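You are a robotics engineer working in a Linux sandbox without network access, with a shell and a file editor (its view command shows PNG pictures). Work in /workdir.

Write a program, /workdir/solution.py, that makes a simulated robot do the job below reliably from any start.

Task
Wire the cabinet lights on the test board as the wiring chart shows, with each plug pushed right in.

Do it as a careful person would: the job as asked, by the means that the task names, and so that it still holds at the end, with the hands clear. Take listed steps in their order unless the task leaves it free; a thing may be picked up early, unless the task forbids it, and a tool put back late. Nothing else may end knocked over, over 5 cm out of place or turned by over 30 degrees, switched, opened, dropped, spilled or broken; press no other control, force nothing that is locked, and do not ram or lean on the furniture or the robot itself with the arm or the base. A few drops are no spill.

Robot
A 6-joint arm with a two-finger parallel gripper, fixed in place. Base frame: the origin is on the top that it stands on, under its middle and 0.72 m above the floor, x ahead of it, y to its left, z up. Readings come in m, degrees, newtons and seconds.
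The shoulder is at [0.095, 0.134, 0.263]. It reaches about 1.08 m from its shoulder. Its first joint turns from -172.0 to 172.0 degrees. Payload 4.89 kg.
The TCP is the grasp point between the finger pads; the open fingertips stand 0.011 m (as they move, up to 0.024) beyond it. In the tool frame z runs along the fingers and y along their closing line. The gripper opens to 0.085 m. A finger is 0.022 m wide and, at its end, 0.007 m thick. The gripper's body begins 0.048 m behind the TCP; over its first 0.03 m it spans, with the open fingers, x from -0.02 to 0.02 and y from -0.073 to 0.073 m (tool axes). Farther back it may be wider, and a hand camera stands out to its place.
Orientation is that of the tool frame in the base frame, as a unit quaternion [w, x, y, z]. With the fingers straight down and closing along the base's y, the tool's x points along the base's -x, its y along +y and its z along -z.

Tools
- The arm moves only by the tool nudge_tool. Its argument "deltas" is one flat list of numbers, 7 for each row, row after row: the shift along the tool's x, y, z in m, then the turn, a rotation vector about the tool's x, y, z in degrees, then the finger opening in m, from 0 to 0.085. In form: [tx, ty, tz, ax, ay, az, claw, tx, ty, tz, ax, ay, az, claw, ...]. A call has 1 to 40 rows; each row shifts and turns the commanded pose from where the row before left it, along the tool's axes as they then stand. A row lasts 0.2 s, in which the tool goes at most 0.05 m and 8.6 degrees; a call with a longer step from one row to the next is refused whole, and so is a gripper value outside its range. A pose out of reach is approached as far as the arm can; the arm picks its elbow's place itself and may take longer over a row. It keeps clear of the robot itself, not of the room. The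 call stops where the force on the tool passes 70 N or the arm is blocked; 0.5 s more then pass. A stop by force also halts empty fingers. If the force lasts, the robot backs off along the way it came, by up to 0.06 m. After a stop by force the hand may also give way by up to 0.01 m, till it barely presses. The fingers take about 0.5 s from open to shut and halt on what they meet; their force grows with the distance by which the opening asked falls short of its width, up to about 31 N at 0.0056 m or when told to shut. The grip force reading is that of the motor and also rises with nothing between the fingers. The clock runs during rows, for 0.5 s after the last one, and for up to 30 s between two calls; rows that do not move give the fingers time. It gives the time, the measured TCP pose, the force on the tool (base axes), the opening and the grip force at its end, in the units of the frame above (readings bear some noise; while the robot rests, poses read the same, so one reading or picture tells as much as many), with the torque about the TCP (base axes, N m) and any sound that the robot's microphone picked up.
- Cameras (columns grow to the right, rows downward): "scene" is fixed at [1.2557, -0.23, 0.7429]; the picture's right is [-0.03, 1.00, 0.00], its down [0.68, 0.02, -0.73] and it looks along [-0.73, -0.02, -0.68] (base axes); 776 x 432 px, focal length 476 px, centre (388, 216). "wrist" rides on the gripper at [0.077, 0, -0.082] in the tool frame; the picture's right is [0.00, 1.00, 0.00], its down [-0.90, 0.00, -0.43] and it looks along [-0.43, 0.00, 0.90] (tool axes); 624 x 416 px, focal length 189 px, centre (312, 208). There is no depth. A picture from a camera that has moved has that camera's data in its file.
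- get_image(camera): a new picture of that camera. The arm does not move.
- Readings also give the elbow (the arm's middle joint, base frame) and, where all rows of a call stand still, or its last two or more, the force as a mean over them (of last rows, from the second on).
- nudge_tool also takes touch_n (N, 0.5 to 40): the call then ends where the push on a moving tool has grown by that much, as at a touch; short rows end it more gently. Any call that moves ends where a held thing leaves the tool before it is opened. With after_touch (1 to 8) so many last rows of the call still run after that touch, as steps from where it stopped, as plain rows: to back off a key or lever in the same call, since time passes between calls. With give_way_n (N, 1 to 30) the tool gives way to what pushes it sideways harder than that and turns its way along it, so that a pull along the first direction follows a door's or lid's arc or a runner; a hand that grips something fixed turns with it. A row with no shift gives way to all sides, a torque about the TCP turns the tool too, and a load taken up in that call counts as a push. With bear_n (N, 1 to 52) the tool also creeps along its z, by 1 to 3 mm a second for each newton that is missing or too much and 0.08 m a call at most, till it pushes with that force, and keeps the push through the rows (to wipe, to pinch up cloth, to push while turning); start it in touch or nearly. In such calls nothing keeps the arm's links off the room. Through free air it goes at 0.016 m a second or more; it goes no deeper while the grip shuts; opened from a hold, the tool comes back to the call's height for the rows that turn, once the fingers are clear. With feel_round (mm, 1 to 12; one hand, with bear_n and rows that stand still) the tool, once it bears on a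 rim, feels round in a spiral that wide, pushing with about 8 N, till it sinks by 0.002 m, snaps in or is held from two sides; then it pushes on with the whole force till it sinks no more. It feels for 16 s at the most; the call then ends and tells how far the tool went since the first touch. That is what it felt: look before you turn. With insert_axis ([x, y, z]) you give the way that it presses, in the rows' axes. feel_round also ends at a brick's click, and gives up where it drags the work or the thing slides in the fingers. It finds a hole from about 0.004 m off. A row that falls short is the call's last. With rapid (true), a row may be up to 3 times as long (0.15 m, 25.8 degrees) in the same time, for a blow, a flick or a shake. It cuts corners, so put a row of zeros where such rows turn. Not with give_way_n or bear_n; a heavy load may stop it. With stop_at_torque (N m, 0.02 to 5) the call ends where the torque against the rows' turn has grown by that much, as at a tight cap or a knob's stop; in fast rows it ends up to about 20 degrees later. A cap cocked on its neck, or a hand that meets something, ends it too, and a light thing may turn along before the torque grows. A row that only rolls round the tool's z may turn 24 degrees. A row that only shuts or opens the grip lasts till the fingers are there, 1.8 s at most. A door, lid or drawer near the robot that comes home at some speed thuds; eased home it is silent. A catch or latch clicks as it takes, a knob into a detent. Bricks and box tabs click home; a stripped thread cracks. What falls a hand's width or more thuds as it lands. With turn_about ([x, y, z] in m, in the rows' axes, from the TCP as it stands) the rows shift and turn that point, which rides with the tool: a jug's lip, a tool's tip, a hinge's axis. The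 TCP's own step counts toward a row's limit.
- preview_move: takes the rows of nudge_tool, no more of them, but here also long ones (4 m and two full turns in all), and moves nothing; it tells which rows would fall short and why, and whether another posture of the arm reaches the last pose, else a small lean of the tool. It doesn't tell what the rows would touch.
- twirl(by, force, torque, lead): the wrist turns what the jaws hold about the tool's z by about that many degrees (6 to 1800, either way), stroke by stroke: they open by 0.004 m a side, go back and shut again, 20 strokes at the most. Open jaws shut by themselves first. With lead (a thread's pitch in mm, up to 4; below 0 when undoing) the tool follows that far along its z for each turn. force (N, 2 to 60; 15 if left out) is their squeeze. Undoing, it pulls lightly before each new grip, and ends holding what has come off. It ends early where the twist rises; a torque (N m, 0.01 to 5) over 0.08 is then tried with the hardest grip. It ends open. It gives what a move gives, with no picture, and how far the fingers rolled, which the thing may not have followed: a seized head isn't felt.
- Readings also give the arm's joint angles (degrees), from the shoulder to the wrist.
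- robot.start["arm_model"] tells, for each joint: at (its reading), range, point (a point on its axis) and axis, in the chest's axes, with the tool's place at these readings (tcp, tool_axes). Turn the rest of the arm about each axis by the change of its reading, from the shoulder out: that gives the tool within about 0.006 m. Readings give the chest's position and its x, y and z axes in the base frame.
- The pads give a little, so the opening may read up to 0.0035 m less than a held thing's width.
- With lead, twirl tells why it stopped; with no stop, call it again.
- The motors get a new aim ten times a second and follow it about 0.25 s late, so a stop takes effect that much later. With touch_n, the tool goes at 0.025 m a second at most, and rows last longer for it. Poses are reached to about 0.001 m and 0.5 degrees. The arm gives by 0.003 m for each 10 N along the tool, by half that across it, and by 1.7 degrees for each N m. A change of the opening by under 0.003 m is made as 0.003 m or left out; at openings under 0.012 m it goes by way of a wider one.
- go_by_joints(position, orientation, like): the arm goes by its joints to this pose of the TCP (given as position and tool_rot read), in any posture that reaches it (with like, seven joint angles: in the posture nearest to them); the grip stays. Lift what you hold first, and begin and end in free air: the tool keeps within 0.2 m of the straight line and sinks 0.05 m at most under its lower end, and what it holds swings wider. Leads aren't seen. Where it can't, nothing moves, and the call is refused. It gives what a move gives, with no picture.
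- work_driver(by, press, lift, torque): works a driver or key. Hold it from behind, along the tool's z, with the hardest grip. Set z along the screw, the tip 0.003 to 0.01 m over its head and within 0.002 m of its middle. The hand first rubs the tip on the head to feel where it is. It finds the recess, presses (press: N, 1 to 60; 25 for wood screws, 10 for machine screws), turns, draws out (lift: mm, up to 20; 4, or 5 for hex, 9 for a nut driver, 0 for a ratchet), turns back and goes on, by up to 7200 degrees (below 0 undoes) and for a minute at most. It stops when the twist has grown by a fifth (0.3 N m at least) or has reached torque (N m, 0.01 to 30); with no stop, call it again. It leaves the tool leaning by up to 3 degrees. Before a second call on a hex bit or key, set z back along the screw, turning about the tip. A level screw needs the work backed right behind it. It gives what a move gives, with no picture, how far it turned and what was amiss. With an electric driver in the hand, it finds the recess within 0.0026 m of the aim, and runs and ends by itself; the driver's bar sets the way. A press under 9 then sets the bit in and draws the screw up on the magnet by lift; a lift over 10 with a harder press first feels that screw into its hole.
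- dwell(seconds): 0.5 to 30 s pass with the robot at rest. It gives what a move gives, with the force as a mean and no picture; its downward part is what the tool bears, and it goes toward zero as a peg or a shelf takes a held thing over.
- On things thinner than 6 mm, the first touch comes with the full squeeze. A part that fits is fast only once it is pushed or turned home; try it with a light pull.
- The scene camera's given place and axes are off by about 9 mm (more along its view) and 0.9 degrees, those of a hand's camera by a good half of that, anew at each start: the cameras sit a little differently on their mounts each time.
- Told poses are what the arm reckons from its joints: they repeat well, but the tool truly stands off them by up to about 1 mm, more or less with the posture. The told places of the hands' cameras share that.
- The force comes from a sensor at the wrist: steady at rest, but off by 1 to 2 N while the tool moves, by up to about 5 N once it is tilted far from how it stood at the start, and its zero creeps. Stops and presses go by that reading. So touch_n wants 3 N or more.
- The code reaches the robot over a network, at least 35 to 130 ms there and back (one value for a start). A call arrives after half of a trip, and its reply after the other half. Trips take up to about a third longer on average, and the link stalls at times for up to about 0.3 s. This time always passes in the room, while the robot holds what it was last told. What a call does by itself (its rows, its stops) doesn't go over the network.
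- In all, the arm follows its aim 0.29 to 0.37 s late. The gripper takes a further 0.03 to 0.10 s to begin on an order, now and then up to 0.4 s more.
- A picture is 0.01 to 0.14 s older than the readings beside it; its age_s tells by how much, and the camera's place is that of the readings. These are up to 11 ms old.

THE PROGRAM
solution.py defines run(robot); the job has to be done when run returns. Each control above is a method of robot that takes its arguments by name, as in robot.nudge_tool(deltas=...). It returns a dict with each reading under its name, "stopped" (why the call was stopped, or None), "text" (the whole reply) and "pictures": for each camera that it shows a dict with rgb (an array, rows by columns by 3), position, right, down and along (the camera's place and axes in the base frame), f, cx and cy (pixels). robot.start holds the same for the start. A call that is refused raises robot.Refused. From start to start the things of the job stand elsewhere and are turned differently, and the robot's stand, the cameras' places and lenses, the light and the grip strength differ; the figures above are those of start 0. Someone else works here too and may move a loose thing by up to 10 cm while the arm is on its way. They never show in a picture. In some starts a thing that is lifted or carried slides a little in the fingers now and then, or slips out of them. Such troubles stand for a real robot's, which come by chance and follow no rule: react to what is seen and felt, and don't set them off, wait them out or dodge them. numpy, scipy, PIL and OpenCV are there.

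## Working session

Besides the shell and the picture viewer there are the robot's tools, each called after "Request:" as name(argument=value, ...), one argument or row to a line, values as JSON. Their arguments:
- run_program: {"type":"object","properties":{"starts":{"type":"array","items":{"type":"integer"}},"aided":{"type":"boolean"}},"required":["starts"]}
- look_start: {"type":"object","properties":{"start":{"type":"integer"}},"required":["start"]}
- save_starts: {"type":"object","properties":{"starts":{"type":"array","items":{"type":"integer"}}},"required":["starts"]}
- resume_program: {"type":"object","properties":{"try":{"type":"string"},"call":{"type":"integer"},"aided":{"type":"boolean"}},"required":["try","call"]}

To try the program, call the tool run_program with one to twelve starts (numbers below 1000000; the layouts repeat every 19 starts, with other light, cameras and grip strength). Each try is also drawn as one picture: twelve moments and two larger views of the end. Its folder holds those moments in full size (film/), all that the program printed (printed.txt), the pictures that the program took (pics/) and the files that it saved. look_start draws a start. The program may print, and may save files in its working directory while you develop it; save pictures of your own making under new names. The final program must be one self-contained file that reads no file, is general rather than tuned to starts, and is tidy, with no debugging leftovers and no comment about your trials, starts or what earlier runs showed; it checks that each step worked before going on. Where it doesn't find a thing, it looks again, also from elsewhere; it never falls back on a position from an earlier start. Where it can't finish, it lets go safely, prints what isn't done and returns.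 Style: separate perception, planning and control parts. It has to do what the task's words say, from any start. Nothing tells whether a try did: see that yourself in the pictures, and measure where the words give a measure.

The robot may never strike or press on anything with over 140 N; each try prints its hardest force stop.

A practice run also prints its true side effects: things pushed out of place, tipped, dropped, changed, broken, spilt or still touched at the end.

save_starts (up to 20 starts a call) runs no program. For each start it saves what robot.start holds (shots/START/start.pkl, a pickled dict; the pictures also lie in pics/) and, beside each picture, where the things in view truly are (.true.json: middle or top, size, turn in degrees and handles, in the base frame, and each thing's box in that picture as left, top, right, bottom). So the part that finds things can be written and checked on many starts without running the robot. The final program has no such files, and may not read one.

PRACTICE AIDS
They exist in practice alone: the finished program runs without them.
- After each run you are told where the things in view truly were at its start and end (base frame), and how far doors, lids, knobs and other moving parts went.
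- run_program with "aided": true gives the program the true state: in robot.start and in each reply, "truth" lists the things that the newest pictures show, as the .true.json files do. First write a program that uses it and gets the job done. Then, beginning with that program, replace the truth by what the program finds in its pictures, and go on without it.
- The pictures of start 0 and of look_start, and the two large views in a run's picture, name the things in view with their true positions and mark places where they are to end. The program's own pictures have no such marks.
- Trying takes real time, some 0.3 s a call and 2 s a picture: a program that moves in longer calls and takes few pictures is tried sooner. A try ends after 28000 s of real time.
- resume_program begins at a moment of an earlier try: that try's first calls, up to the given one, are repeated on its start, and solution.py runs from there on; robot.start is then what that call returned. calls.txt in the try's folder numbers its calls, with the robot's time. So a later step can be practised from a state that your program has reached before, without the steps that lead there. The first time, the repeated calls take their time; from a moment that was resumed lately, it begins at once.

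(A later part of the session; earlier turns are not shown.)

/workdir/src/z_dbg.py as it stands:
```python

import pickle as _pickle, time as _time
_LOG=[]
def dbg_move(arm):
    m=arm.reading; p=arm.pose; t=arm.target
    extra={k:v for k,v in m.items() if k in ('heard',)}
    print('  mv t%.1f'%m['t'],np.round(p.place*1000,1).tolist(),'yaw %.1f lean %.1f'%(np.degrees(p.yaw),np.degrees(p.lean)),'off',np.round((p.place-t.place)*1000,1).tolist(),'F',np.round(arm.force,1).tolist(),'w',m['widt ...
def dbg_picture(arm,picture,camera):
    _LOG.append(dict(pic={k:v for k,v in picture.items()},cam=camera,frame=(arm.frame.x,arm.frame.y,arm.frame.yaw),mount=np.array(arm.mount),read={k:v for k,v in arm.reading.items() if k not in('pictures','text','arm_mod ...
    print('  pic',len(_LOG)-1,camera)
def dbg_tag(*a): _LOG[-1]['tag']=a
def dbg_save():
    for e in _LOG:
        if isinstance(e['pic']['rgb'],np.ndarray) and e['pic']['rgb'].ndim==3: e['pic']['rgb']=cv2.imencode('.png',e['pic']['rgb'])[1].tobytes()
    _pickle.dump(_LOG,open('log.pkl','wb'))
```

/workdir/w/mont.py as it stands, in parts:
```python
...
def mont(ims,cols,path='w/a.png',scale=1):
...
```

View /workdir/w/a.png

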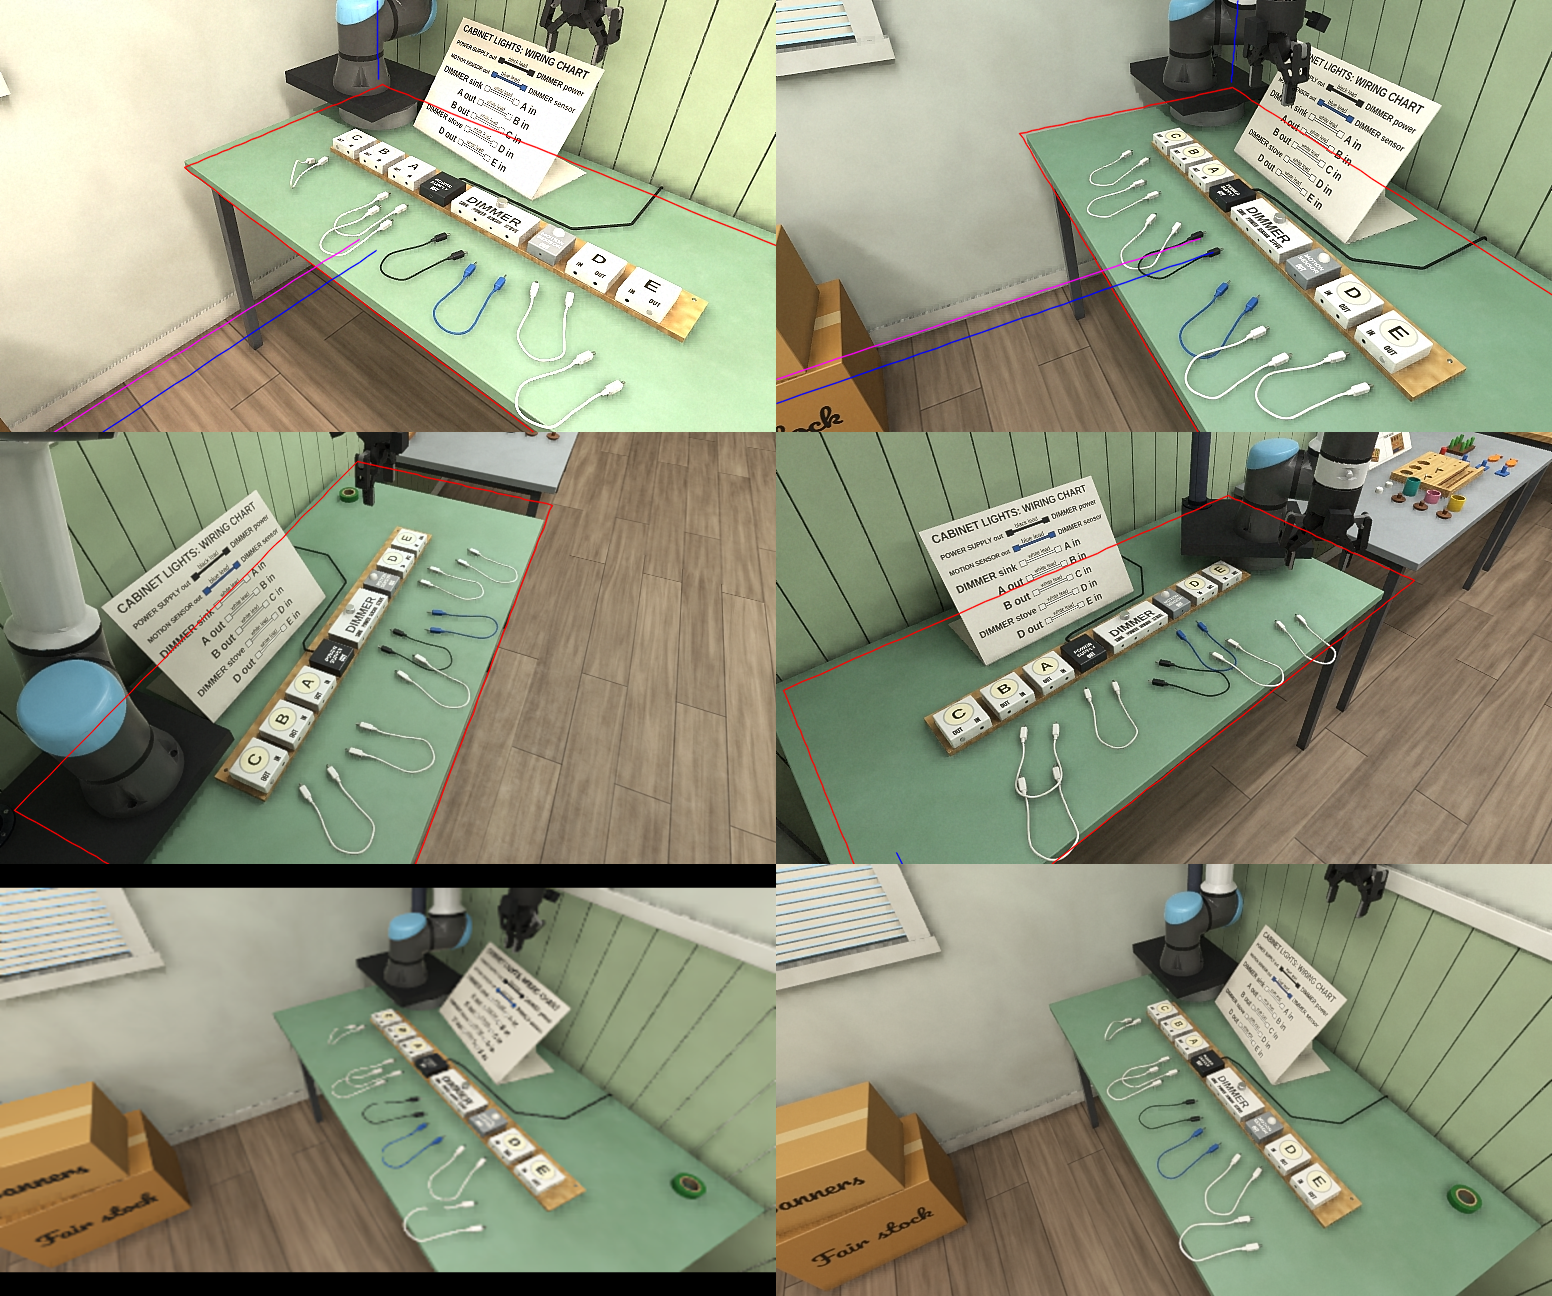

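```bash
cd /workdir && ls && cat build.sh && cat src/a_head.py src/b_board.py
```

```text
__pycache__
build.sh
pics
runs
shots
solution.py
src
start0
w
#!/bin/bash
# usage: build.sh dbg|final files...
mode=$1; shift
if [ $mode = dbg ]; then cat "$@" src/z_dbg.py | sed 's/#DBG //' > solution.py
else cat "$@" | grep -v '#DBG ' > solution.py; fi
python3 -m py_compile solution.py
"""Wire the cabinet lights on the test board as the wiring chart shows.

Parts: job data, perception, planning, control, and the job itself.
Unless noted, places are in the board frame: its origin is on the table under the middle
of the dimmer's front face, x points out of the sockets, y along the board, z up.
"""
import itertools
from dataclasses import dataclass, field
from functools import cached_property
from typing import Optional

import cv2
import numpy as np
from scipy import ndimage
from scipy.optimize import least_squares, linear_sum_assignment
from scipy.spatial.distance import cdist
from scipy.spatial.transform import Rotation

# ======================================================================================
# Job data
# ======================================================================================

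CHART = (
    ("black", "POWER SUPPLY out", "DIMMER power"),
    ("blue", "MOTION SENSOR out", "DIMMER sensor"),
    ("white", "DIMMER sink", "A in"),
    ("white", "A out", "B in"),
    ("white", "B out", "C in"),
    ("white", "DIMMER stove", "D in"),
    ("white", "D out", "E in"),
)
SOCKET_Y = {
    "C in": -0.396, "B out": -0.339, "B in": -0.301, "A out": -0.244, "A in": -0.206,
    "POWER SUPPLY out": -0.135, "DIMMER sink": -0.057, "DIMMER power": -0.019,
    "DIMMER sensor": 0.019, "DIMMER stove": 0.057, "MOTION SENSOR out": 0.130,
    "D in": 0.201, "D out": 0.239, "E in": 0.296,
}
SOCKET_Z = 0.026
# Middle, width and brightness of each module: C, B, A, supply, dimmer, sensor, D, E.
MODULES = ((-0.415, 0.076, 0.9), (-0.320, 0.076, 0.9), (-0.225, 0.076, 0.9),
           (-0.135, 0.070, 0.2), (0.0, 0.164, 0.9), (0.130, 0.058, 0.55),
           (0.220, 0.076, 0.9), (0.315, 0.076, 0.9))
MODULE_DEPTH, MODULE_TOP = 0.076, 0.040
BOARD_BACK, BOARD_ENDS = -0.110, (-0.465, 0.385)

PLUG_HALF_WIDTH, PLUG_HALF_LENGTH, RELIEF_LENGTH = 0.006, 0.013, 0.010
PIN_LENGTH = {"white": 0.010, "black": 0.010, "blue": 0.014}
PIN_RADIUS = {"white": 0.00275, "black": 0.00275, "blue": 0.00175}
CORD_RADIUS, CORD_LENGTH = 0.0018, 0.230

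UP = np.array([0.0, 0.0, 1.0])


def turn_z(angle):
    return Rotation.from_rotvec(angle * UP).as_matrix()


def heading(angle):
    """Level unit vector(s) at the given angle(s)."""
    return np.stack([np.cos(angle), np.sin(angle)], -1)


def wrap(angle):
    return (angle + np.pi) % (2 * np.pi) - np.pi


@dataclass
class Frame:
    """Where the board frame lies in the robot's base frame."""
    x: float = 0.0
    y: float = 0.0
    yaw: float = 0.0

    def to_base(self, point, axes):
        turn = turn_z(self.yaw)
        return turn @ point + (self.x, self.y, 0.0), turn @ axes

    def from_base(self, point, axes):
        turn = turn_z(-self.yaw)
        return turn @ (np.asarray(point) - (self.x, self.y, 0.0)), turn @ axes


@dataclass
class Hand:
    """A pose of the TCP. The camera's side of the hand faces away from yaw; lean tips the
    fingers from straight down toward the camera's side."""
    place: np.ndarray
    yaw: float = 0.0
    lean: float = 0.0

    def __post_init__(self):
        self.place = np.array(self.place, float)

    @property
    def axes(self):
        upright = turn_z(self.yaw) @ np.diag([-1.0, 1.0, -1.0])
        return upright @ Rotation.from_rotvec([0.0, self.lean, 0.0]).as_matrix()

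    @classmethod
    def from_axes(cls, place, axes):
        return cls(place, np.arctan2(-axes[0, 1], axes[1, 1]), np.arctan2(axes[2, 0], -axes[2, 2]))

    def shifted(self, x=0.0, y=0.0, z=0.0):
        return Hand(self.place + (x, y, z), self.yaw, self.lean)

    def at_height(self, z):
        return self.shifted(z=z - self.place[2])


# ======================================================================================
# Perception: cameras and the board
# ======================================================================================

class View:
    """A picture with its camera's place; mount is the camera's shift and turn on its seat."""

    def __init__(self, picture, frame=Frame(), mount=np.zeros(6)):
        told = np.stack([picture["right"], picture["down"], picture["along"]], 1)
        told = Rotation.from_matrix(told).as_matrix()
        self.place, self.axes = frame.from_base(
            picture["position"] + told @ mount[:3],
            told @ Rotation.from_rotvec(mount[3:]).as_matrix())
        self.picture = picture
        self.focal = picture["f"]
        self.centre = np.array([picture["cx"], picture["cy"]]) - 0.5

    @cached_property
    def rgb(self):
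        return np.ascontiguousarray(self.picture["rgb"], np.float32)

    def project(self, points):
        local = (np.asarray(points) - self.place) @ self.axes
        return self.centre + self.focal * local[..., :2] / np.maximum(local[..., 2:], 1e-3)

    def depth(self, points):
        return (np.asarray(points) - self.place) @ self.axes[:, 2]

    def along_sight(self, points, height):
        """Where the lines of sight through the points meet a level plane."""
        rays = np.asarray(points) - self.place
        return self.place + rays * (height - self.place[2]) / rays[..., 2:]

    def on_level(self, pixels, height):
        """Where the rays of the pixels meet a level plane."""
        local = np.c_[(pixels - self.centre) / self.focal, np.ones(len(pixels))]
        return self.along_sight(self.place + local @ self.axes.T, height)

    def sample(self, points, layer=None):
        """Values of the picture (or of a layer of its size) at a 2-D array of points."""
        pixels = self.project(points).astype(np.float32)
        return cv2.remap(self.rgb if layer is None else layer,
                         pixels[..., 0], pixels[..., 1], cv2.INTER_LINEAR)

    def sees(self, points, free=None):
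        """Which of a 2-D array of points lie in the picture, or in its free part."""
        layer = np.ones(self.rgb.shape[:2], np.float32) if free is None else free
        return self.sample(points, layer) > 0.99


def level_grid(x_range, y_range, height, step):
    x, y = np.meshgrid(np.arange(*x_range, step), np.arange(*y_range, step), indexing="ij")
    return np.stack([x, y, np.full_like(x, height)], -1)


def greenness(rgb):
    return (rgb[..., 1] - (rgb[..., 0] + rgb[..., 2]) / 2) / (rgb[..., 1] + 12)


def clear_of_hand(view):
    """The part of a wrist picture that the hand, with fingers nearly shut, leaves free."""
    rows, columns = np.indices(view.rgb.shape[:2])
    side = abs(columns - view.centre[0]) / view.focal
    down = (rows - view.centre[1]) / view.focal
    return np.float32(down < 0.04 + 0.62 * np.maximum(side - 0.26, 0))


def board_patterns(points):
    """The brightness along the row of modules and the greenness round the board, as seen
    from above, each with the region in which it holds."""
    x, y = points[..., 0], points[..., 1]

    def near_board(margin):
        return ((x > BOARD_BACK - margin) & (x < margin)
                & (y > BOARD_ENDS[0] - margin) & (y < BOARD_ENDS[1] + margin))

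    row = (x < 0) & (x > -MODULE_DEPTH)
    bright = np.full(x.shape, 0.55)
    for middle, width, shade in MODULES:
        bright[row & (abs(y - middle) < width / 2)] = shade
    around = near_board(0.03)
    return (bright, around), (bright, around & row), (1.0 * ~near_board(0.0), around)


def match_board(rgb, seen, grid, yaw):
    """Best place of the board, turned by yaw, in a top view: (quality, x, y, yaw)."""
    step = grid[1, 0, 0] - grid[0, 0, 0]
    half = abs(turn_z(yaw)[:2, :2]) @ (0.14, 0.5)
    stencil = level_grid((-half[0], half[0]), (-half[1], half[1]), 0.0, step)
    layers = rgb.mean(-1), rgb.mean(-1), np.clip(greenness(rgb), 0.0, 0.15)
    score = 0.0
    for layer, (pattern, region) in zip(layers, board_patterns(stencil @ turn_z(yaw))):
        layer = np.float32(np.where(seen, layer - layer[seen].mean(), 0.0))
        weight = np.float32(region / region.sum())
        pattern = np.float32((pattern - pattern[region].mean()) / pattern[region].std())
        mean, square, product = (
            cv2.matchTemplate(a, b, cv2.TM_CCORR)
            for a, b in ((layer, weight), (layer ** 2, weight), (layer, weight * pattern)))
        score += product / np.sqrt(np.maximum(square - mean ** 2, 0) + 0.1 * layer.var() + 1e-6)
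    best = np.unravel_index(score.argmax(), score.shape)
    return (score[best] / len(layers), *(grid[best][:2] + half), yaw)


def spot_board(picture):
    """Rough board frames from a picture that shows most of the board, the likeliest first."""
    view = View(picture)

    def matches(step, angles):
        grid = level_grid((-1.35, 1.35), (-1.35, 1.35), 0.03, step)
        rgb, seen = view.sample(grid), view.sees(grid)
        return sorted((match_board(rgb, seen, grid, np.radians(a)) for a in angles), reverse=True)

    best = np.degrees(matches(0.01, range(0, 360, 4))[0][3])
    found = [matches(0.005, way + np.arange(-3, 4))[0] for way in (best, best + 180)]
    return [Frame(x, y, wrap(yaw)) for quality, x, y, yaw in sorted(found, reverse=True)
            if quality > 0.3]


def shared_features(pictures, frame):
    """For each two pictures, the pixels at which both show the same print on the modules."""
    step = 0.0007
    grid = level_grid((-MODULE_DEPTH - 0.02, 0.02), BOARD_ENDS, MODULE_TOP, step)
    sift, features = cv2.SIFT_create(), []
    for picture in pictures:
        view = View(picture, frame)
        usable = view.sees(grid, clear_of_hand(view))
        usable &= np.linalg.norm(grid - view.place, axis=-1) < 0.27
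        keys, marks = sift.detectAndCompute(np.uint8(view.sample(grid).mean(-1)), np.uint8(usable))
        places = np.array([(key.pt[1], key.pt[0], 0.25) for key in keys]).reshape(-1, 3)
        places = grid[0, 0] + (places - 0.25) * step
        features.append((places, view.project(places), marks))
    shared = {}
    for (i, a), (j, b) in itertools.combinations(enumerate(features), 2):
        if min(len(a[0]), len(b[0])) < 5:
            continue
        unlike = cdist(a[2], b[2]) + 1e4 * (cdist(a[0], b[0]) > 0.035)
        ranked = np.sort(unlike, 1)
        good = (ranked[:, 0] < 220) & (ranked[:, 0] < 0.7 * ranked[:, 1])
        shared[i, j] = a[1][good], b[1][unlike.argmin(1)[good]]
    return shared


def fit_mount(pictures, frame):
    """The wrist camera's shift and turn on its seat that make the pictures agree, or None."""
    shared = shared_features(pictures, frame)
    spread = np.array([0.005, 0.005, 0.008, 0.01, 0.01, 0.01])

    def misfit(mount):
        views = [View(picture, frame, mount) for picture in pictures]
        errors = [(views[i].on_level(a, MODULE_TOP) - views[j].on_level(b, MODULE_TOP))[:, :2].ravel()
                  for (i, j), (a, b) in shared.items()]
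        return np.concatenate(errors + [0.0005 * mount / spread]) * 1000

    mount = np.zeros(6)
    for scale in (3.0, 0.5):
        fit = least_squares(misfit, mount, loss="cauchy", f_scale=scale, x_scale=spread)
        mount = fit.x
    return mount if (abs(fit.fun) < 0.7).sum() > 150 else None


def module_edges(view):
    """Where a view shows the white modules' top edges against what lies below them.

    Gives the points of the nominal outline, its outward normals, and the points as seen."""
    points, normals = [], []
    for middle, width, shade in MODULES:
        across = np.arange(-MODULE_DEPTH + 0.008, -0.006, 0.004)
        along = middle + np.arange(-width / 2 + 0.008, width / 2 - 0.006, 0.004)
        edges = [([(x, middle + s * width / 2) for x in across], (0, s, 0)) for s in (-1, 1)]
        edges += [([(x, y) for y in along], (s, 0, 0)) for x, s in ((0.0, 1), (-MODULE_DEPTH, -1))]
        for places, normal in edges if shade > 0.7 else ():
            points += [(x, y, MODULE_TOP) for x, y in places]
            normals += [normal] * len(places)
    points, normals = np.array(points), np.array(normals, float)
    sight = view.place - points
    lean = (sight * normals).sum(1) / sight[:, 2]
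    bare = (lean < 0.02) & (np.hypot(sight[:, 0], sight[:, 1]) < 1.2 * sight[:, 2])
    bare &= (normals[:, 1] == 0) | (lean > -0.5)
    blue, free = cv2.GaussianBlur(view.rgb[..., 2], (0, 0), 0.6), clear_of_hand(view)
    offsets = np.linspace(-0.004, 0.004, 55)
    inner, outer = (points[:, None] + (offsets[:, None] + d) * normals[:, None] for d in (-7e-4, 7e-4))
    profile = view.sample(inner, blue) - view.sample(outer, blue)
    peak = profile.max(1)
    weight = np.clip(profile - 0.6 * peak[:, None], 0, None) + 1e-9
    seen = points + ((weight @ offsets) / weight.sum(1))[:, None] * normals
    good = bare & view.sees(outer, free).all(1) & view.sees(inner, free).all(1)
    good &= (peak > 15) & (np.maximum(profile[:, 0], profile[:, -1]) < 0.6 * peak)
    return points[good], normals[good], seen[good]


def fit_board(pictures, frame, mount):
    """The exact board frame from wrist pictures taken above it, or None if they don't fit."""
    def moved(x, y, yaw):
        place, _ = frame.to_base(np.array([x, y, 0.0]), np.eye(3))
        return Frame(place[0], place[1], frame.yaw + yaw)

    views = [View(picture, frame, mount) for picture in pictures]
    grid = level_grid((-0.22, 0.22), (-0.56, 0.56), MODULE_TOP, 0.002)
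    nearness = np.array([view.sees(grid, clear_of_hand(view))
                         / np.linalg.norm(grid - view.place, axis=-1) for view in views])
    rgb = np.choose(nearness.argmax(0)[..., None], [view.sample(grid) for view in views])
    frame = moved(*max(match_board(rgb, nearness.max(0) > 0, grid, yaw)
                       for yaw in np.radians(np.arange(-3, 3.1, 0.5)))[1:])
    for _ in range(3):
        edges = [module_edges(View(picture, frame, mount)) for picture in pictures]
        points, normals, seen = (np.concatenate(part) for part in zip(*edges))
        if min((normals[:, 0] != 0).sum(), (normals[:, 1] != 0).sum()) < 50:
            return None
        effect = np.c_[normals[:, :2], np.cross(points, normals)[:, 2], np.ones(len(points))]
        errors = ((seen - points) * normals).sum(1)
        fit = least_squares(lambda change: (effect @ change - errors) * 1000, np.zeros(4),
                            loss="cauchy", f_scale=0.5, x_scale=1e-3)
        frame = moved(*fit.x[:3])
    return frame if np.median(abs(fit.fun)) < 0.7 else None
```

```bash
cd /workdir && cat src/e_arm.py src/z_dbg.py src/x_survey.py; cat w/mont.py; ls w runs
```

```text
# ======================================================================================
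# Control: the arm
# ======================================================================================

class Arm:
    """Moves the hand through poses given in the board frame, and takes its pictures."""

    STEP, TURN, ROWS = 0.045, np.radians(8.2), 40

    def __init__(self, robot):
        self.robot, self.frame, self.mount = robot, Frame(), np.zeros(6)
        self.reading = robot.start
        self.opening = min(self.reading["width"], 0.085)
        self.aim = self._measured()
        model = robot.start["arm_model"]
        self.side_offset = np.subtract(model["tcp"], model["point"][0]) @ model["axis"][1]

    def _measured(self):
        w, x, y, z = self.reading["tool_rot"]
        return np.array(self.reading["position"]), Rotation.from_quat([x, y, z, w]).as_matrix()

    @property
    def pose(self):
        """Where the hand is."""
        return Hand.from_axes(*self.frame.from_base(*self._measured()))

    @property
    def target(self):
        """Where the hand was last told to be."""
        return Hand.from_axes(*self.frame.from_base(*self.aim))

    @property
    def force(self):
        return turn_z(-self.frame.yaw) @ self.reading["ft_force"]

    @property
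    def width(self):
        return self.reading["width"]

    def wrist_angle(self, hand):
        """The last joint's angle with the hand upright at this place and yaw."""
        (x, y, _), _ = self.frame.to_base(hand.place, np.eye(3))
        swing = np.arctan2(y, x) - np.arcsin(min(self.side_offset / np.hypot(x, y), 1.0))
        return wrap(swing - self.frame.yaw - hand.yaw)

    def _rows(self, legs):
        """Rows along the legs (hand, opening, longest step), and the aim that each leaves."""
        start, (place, axes), rows, aims = self.target, self.aim, [], []
        for goal, opening, step in legs:
            turn = wrap(goal.yaw - start.yaw)
            wrist_turn = self.wrist_angle(goal) - self.wrist_angle(start)
            turn += 2 * np.pi * np.round((-wrist_turn - turn) / (2 * np.pi))
            lean, shift = goal.lean - start.lean, goal.place - start.place
            count = max(1, int(np.ceil(max(np.linalg.norm(shift) / step, np.hypot(turn, lean) / self.TURN))))
            for part in np.arange(1, count + 1) / count:
                hand = Hand(start.place + part * shift, start.yaw + part * turn, start.lean + part * lean)
                new_place, new_axes = self.frame.to_base(hand.place, hand.axes)
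                spin = Rotation.from_matrix(axes.T @ new_axes).as_rotvec()
                spin *= min(1.0, 1.04 * self.TURN / (np.linalg.norm(spin) + 1e-9))
                rows.append([*(axes.T @ (new_place - place)), *np.degrees(spin), opening])
                place, axes = new_place, axes @ Rotation.from_rotvec(spin).as_matrix()
                aims.append((place, axes))
            start = goal
        return rows, aims

    def leg(self, hand, opening=None, step=STEP):
        return hand, self.opening if opening is None else opening, step

    def follow(self, *legs, pressing=False, **options):
        """Runs the legs; tells whether the hand got to their end."""
        rows, aims = self._rows(legs)
        for first in range(0, len(rows), self.ROWS):
            part = rows[first:first + self.ROWS]
            self.reading = self.robot.nudge_tool(deltas=[float(v) for row in part for v in row], **options)
            self.aim, self.opening = aims[first + len(part) - 1], part[-1][6]
            #DBG dbg_move(self)
            place, axes = self._measured()
            off = place - self.aim[0]
            twist = Rotation.from_matrix(self.aim[1].T @ axes).as_rotvec()
            astray = np.linalg.norm(off) > 0.004 or np.linalg.norm(twist) > np.radians(2)
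            if self.reading["stopped"] or (astray and not pressing):
                self.aim = place, axes
                return False
            if not pressing:
                self.aim = self.aim[0] + 0.4 * off, self.aim[1] @ Rotation.from_rotvec(0.3 * twist).as_matrix()
        return True

    def move(self, hand, opening=None, step=STEP, **options):
        return self.follow(self.leg(hand, opening, step), **options)

    def picture(self, camera="wrist"):
        picture = self.robot.get_image(camera=camera)["pictures"][camera]
        #DBG dbg_picture(self, picture, camera)
        return picture

    def view(self):
        return View(self.picture(), self.frame, self.mount)


import pickle as _pickle, time as _time
_LOG=[]
def dbg_move(arm):
    m=arm.reading; p=arm.pose; t=arm.target
    extra={k:v for k,v in m.items() if k in ('heard',)}
    print('  mv t%.1f'%m['t'],np.round(p.place*1000,1).tolist(),'yaw %.1f lean %.1f'%(np.degrees(p.yaw),np.degrees(p.lean)),'off',np.round((p.place-t.place)*1000,1).tolist(),'F',np.round(arm.force,1).tolist(),'w',m['width'],m['stopped'] or '',extra or '')
def dbg_picture(arm,picture,camera):
    _LOG.append(dict(pic={k:v for k,v in picture.items()},cam=camera,frame=(arm.frame.x,arm.frame.y,arm.frame.yaw),mount=np.array(arm.mount),read={k:v for k,v in arm.reading.items() if k not in('pictures','text','arm_model')},tag=None))
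    print('  pic',len(_LOG)-1,camera)
def dbg_tag(*a): _LOG[-1]['tag']=a
def dbg_save():
    for e in _LOG:
        if isinstance(e['pic']['rgb'],np.ndarray) and e['pic']['rgb'].ndim==3: e['pic']['rgb']=cv2.imencode('.png',e['pic']['rgb'])[1].tobytes()
    _pickle.dump(_LOG,open('log.pkl','wb'))
def run(robot):
    arm=Arm(robot)
    frames=spot_board(robot.start['pictures']['scene'])
    arm.frame=frames[0]; print(arm.frame)
    pics=[]
    here=arm.target
    st=lambda y,yaw=0.0: Hand(np.r_[np.array([-0.035,y])+0.077*heading(yaw),0.125],yaw)
    first=st(-0.22)
    arm.follow(arm.leg(here.at_height(max(here.place[2],0.33)),0.02),arm.leg(first.at_height(0.33),0.02),arm.leg(first,0.02),arm.leg(first,0.02))
    pics.append(arm.picture())
    for y in (0.0,0.23):
        arm.follow(arm.leg(st(y)),arm.leg(st(y))); pics.append(arm.picture())
    h=min((st(0.02*s,s*np.pi/2) for s in (-1,1)),key=lambda h:abs(arm.wrist_angle(h)))
    arm.follow(arm.leg(h),arm.leg(h)); pics.append(arm.picture())
    arm.mount=fit_mount(pics,arm.frame); print('mount',arm.mount)
    arm.frame=fit_board(pics[:3],arm.frame,arm.mount); print(arm.frame)
    for y in (0.22,-0.04,-0.3):
        h=Hand((0.177,y,0.16)); arm.follow(arm.leg(h),arm.leg(h)); arm.picture()
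    for y in (-0.33,-0.06):
        h=Hand((0.177,y,0.07)); arm.follow(arm.leg(h),arm.leg(h)); arm.picture()
    h=Hand((0.1,-0.39,0.16))
    arm.move(h)
    for z in (0.046,0.026,0.01):
        for x,y in ((0.168,0.12),(0.2,0.1)):
            p,_=arm.frame.from_base([x,y,z],np.eye(3))
            rows,_=arm._rows([arm.leg(Hand(p).at_height(0.16)),arm.leg(Hand(p))])
            if z==0.01 or z==0.046: print(x,y,z,robot.preview_move(deltas=[float(v) for r in rows for v in r])['text'])
    dbg_save()
import cv2, numpy as np, pickle, sys
def mont(ims,cols,path='w/a.png',scale=1):
    h=max(i.shape[0] for i in ims); w=max(i.shape[1] for i in ims)
    rows=-(-len(ims)//cols)
    out=np.zeros((rows*h,cols*w,3),np.uint8)
    for k,i in enumerate(ims):
        out[(k//cols)*h:(k//cols)*h+i.shape[0],(k%cols)*w:(k%cols)*w+i.shape[1]]=i
    if scale!=1: out=cv2.resize(out,None,fx=scale,fy=scale,interpolation=cv2.INTER_CUBIC if scale>1 else cv2.INTER_AREA)
    cv2.imwrite(path,out)
runs:
002_start3
003_start1
004_start1
005_start1
006_start1
007_start1
008_start19
008_start22
008_start26

w:
a.png
base.py
cal0.py
d1.npy
m0.png
m1.png
m1.py
m2.png
m2.py
m3.py
m4.py
mont.py
ortho.py
t_board.py
t_cal.py
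t_cal2.py
```

View /workdir/start0/pics/000_scene.png

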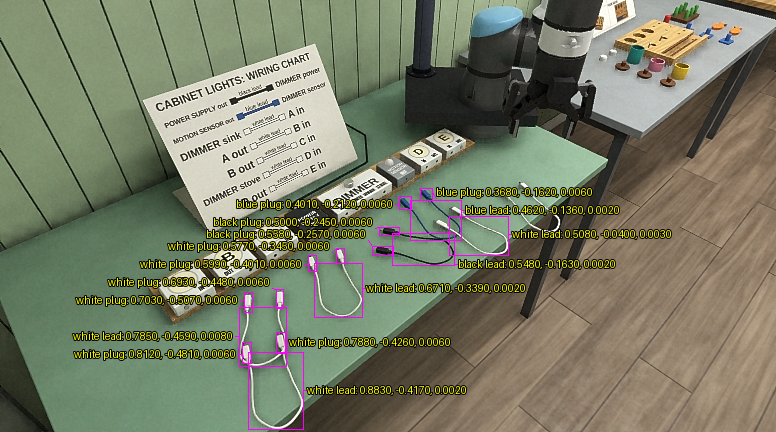

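```bash
cd /workdir && cat > w/t_arm.py <<'E'
import pickle,numpy as np,sys
sys.path.insert(0,'.')
import solution as S
np.set_printoptions(precision=3,suppress=True,linewidth=200)
s=pickle.load(open('shots/0/start.pkl','rb'))
print(s.keys()); print(s['arm_model'])
for n in range(19):
    if n==7: continue
    s=pickle.load(open(f'shots/{n}/start.pkl','rb'))
    print(n,np.array(s['position']),np.array(s['tool_rot']),np.array(s[[k for k in s if 'joint' in k][0]]),np.array(s['elbow']))
E
python3 w/t_arm.py; head -c 1500 runs/008_start22/printed.txt; cat runs/008_start22/calls.txt | head
```

```text
dict_keys(['stopped', 'text', 't', 'position', 'tool_rot', 'ft_force', 'wrist_torque', 'width', 'grasp_force', 'joint angles', 'elbow', 'chest position', 'chest axes', 'pictures', 'arm_model'])
{'at': [-14.5, -2.77, 0.0, 117.01, 114.23, 90.01, -14.51], 'range': [[-170.0, 170.0], [-95.0, 112.0], [0.0, 0.0], [2.0, 164.0], [-66.0, 273.0], [-170.0, 170.0], [-175.0, 175.0]], 'point': [[0.06, 0.0, 0.0], [0.0945, 0.1336, 0.0], [0.0945, 0.1336, 0.0], [0.0419, 0.0119, 0.4245], [0.3879, -0.0776, 0.2636], [0.4197, 0.0454, 0.2636], [0.5165, 0.0204, 0.1636]], 'axis': [[0.0, 0.0, 1.0], [0.2503, 0.9682, 0.0], [0.0, 0.0, 0.0], [0.2503, 0.9682, 0.0], [-0.2503, -0.9682, 0.0], [-0.9682, 0.2503, 0.0001], [-0.0002, -0.0001, -1.0]], 'slides': [False, False, False, False, False, False, False], 'tcp': [0.5165, 0.0203, 0.0216], 'tool_axes': [[-1.0, -0.0003, 0.0002], [-0.0003, 1.0, -0.0001], [-0.0002, -0.0001, -1.0]]}
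0 [0.516 0.02  0.284] [0. 0. 1. 0.] [-14.5  -2.8   0.  117.  114.2  90.  -14.5] [0.042 0.012 0.688]
1 [-0.098  0.375  0.241] [0.002 0.001 1.    0.   ] [ 93.7  -7.1   0.  127.9 120.9  90.2  93.8] [ 0.056 -0.052  0.685]
2 [0.186 0.608 0.356] [0.    0.001 1.    0.001] [ 65.8  16.5   0.   84.1 100.7  90.   65.9] [0.103 0.113 0.671]
3 [0.018 0.541 0.317] [0.    0.001 1.    0.   ] [ 80.2   7.4   0.  101.2 108.6  90.   80.2] [0.063 0.055 0.685]
4 [0.095 0.64  0.359] [0.    0.001 1.    0.   ] [74.7 19.2  0.  80.1 99.3 90.  74.7] [0.089 0.137 0.664]
5 [0.554 0.308 0.327] [0.    0.001 1.    0.   ] [ 18.5  12.5   0.   93.7 106.2  90.   18.6] [0.143 0.036 0.678]
6 [0.255 0.595 0.287] [0.    0.001 1.    0.   ] [ 59.5  19.7   0.   90.3 110.   90.   59.5] [0.127 0.127 0.663]
8 [0.245 0.406 0.333] [0.    0.001 1.    0.   ] [ 48.   -6.7   0.  113.1 106.4  90.   48.1] [ 0.021 -0.032  0.685]
9 [0.017 0.56  0.242] [0. 0. 1. 0.] [ 80.6  14.    0.  105.1 119.1  90.   80.6] [0.07  0.103 0.675]
10 [0.457 0.184 0.311] [0. 0. 1. 0.] [  7.   -6.9   0.  116.7 109.7  90.    7. ] [0.007 0.001 0.685]
11 [0.237 0.593 0.343] [0.    0.001 1.    0.001] [ 60.9  16.5   0.   86.1 102.7  89.9  61. ] [0.113 0.109 0.671]
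12 [0.099 0.574 0.266] [0. 0. 1. 0.] [ 72.6  14.2   0.  101.  115.3  90.   72.7] [0.085 0.102 0.675]
13 [-0.12   0.459  0.296] [-0.001  0.     1.    -0.002] [ 95.6   1.7   0.  110.8 112.4  89.9  95.6] [0.052 0.012 0.688]
14 [0.085 0.467 0.372] [0.    0.001 1.    0.   ] [ 70.3  -5.1   0.  105.7 100.6  90.   70.3] [ 0.041 -0.033  0.686]
15 [0.211 0.552 0.307] [0.    0.002 1.    0.   ] [ 61.2  11.8   0.   97.7 109.4  90.   61.3] [0.096 0.079 0.679]
16 [-0.054  0.447  0.301] [0.    0.001 1.    0.   ] [ 87.5  -3.1   0.  114.6 111.5  90.   87.5] [ 0.052 -0.023  0.687]
17 [0.421 0.136 0.34 ] [-0.001  0.001  1.     0.   ] [  0.2 -16.1   0.  119.3 103.1  90.    0.3] [-0.06   0.007  0.671]
18 [0.266 0.361 0.368] [-0.001  0.     1.     0.   ] [ 41.5 -12.5   0.  112.5  99.9  90.   41.5] [-0.014 -0.056  0.678]
Frame(x=np.float64(0.21999999999996944), y=np.float64(0.5299999999999705), yaw=np.float64(0.0))
  mv t7.3 [-207.5, -115.6, 411.9] yaw 0.1 lean 0.5 off [-249.5, 104.4, 286.9] F [0.1, -0.1, 0.0] w 0.0204 stopped in row 6: the arm was blocked (upper arm on something outside); the commanded pose is now the measured one 
  pic 0 wrist
  mv t8.4 [-206.3, -114.2, 409.3] yaw 0.3 lean 0.6 off [-248.3, -114.2, 284.3] F [0.3, 0.3, 0.0] w 0.0204 stopped in row 2: the arm was blocked; the commanded pose is now the measured one 
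  pic 1 wrist
  mv t9.5 [-205.1, -109.6, 407.5] yaw 0.3 lean 0.5 off [-247.1, -339.6, 282.5] F [-0.1, -0.5, 0.0] w 0.0204 stopped in row 2: the arm was blocked; the commanded pose is now the measured one 
  pic 2 wrist
  mv t12.8 [-35.2, 97.3, 125.1] yaw 90.2 lean -0.3 off [-0.2, 0.3, 0.1] F [-0.2, -1.0, 0.3] w 0.0204  
  pic 3 wrist
mount None
Traceback (most recent call last):
  File "solution.py", line 439, in run
    arm.frame=fit_board(pics[:3],arm.frame,arm.mount); print(arm.frame)
              ~~~~~~~~~^^^^^^^^^^^^^^^^^^^^^^^^^^^^^^
  File "solution.py", line 306, in fit_board
    views = [View(picture, frame, mount) for picture in pictures]
             ~~~~^^^^^^^^^^^^^^^^^^^^^^^
  File "solution.py", line 121, in __init__
    picture["positi1 7.3 s nudge_tool
2 7.5 s get_image
3 8.4 s nudge_tool
4 8.6 s get_image
5 9.5 s nudge_tool
6 9.6 s get_image
7 12.8 s nudge_tool
8 13.0 s get_image
```

```bash
cd /workdir && ls runs/008_start22 runs/008_start22/film runs/008_start22/pics; cat runs/008_start22/pics/000_wrist.json | head -c 600; python3 - <<'E'
import cv2,glob,sys
sys.path.insert(0,'w')
from mont import mont
f=sorted(glob.glob('runs/008_start22/film/*'))
ims=[cv2.imread(x) for x in f]
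print([i.shape for i in ims])
mont([ims[0],ims[5],ims[6],ims[-1]],2)
E
```

```text
runs/008_start22:
calls.txt
film
film.png
pics
printed.txt
solution.py

runs/008_start22/film:
00_0s.png
01_0s.png
02_7s.png
03_7s.png
04_7s.png
05_7s.png
06_13s.png
07_13s.png
08_13s.png
09_13s.png
10_13s.png
11_13s.png

runs/008_start22/pics:
000_scene.json
000_scene.png
000_wrist.json
000_wrist.png
003_wrist.json
003_wrist.png
005_wrist.json
005_wrist.png
007_wrist.json
007_wrist.png
010_wrist.json
010_wrist.png
{"position": [-0.178, 0.464, 0.5324], "right": [0.0032, 1.0, 0.0001], "down": [0.9021, -0.0029, 0.4316], "along": [0.4316, -0.0013, -0.9021], "f": 188.9, "cx": 312.0, "cy": 208.0, "age_s": 0.086}[(400, 640, 3), (400, 640, 3), (400, 640, 3), (400, 640, 3), (400, 640, 3), (400, 640, 3), (400, 640, 3), (400, 640, 3), (400, 640, 3), (400, 640, 3), (400, 640, 3), (400, 640, 3)]
```

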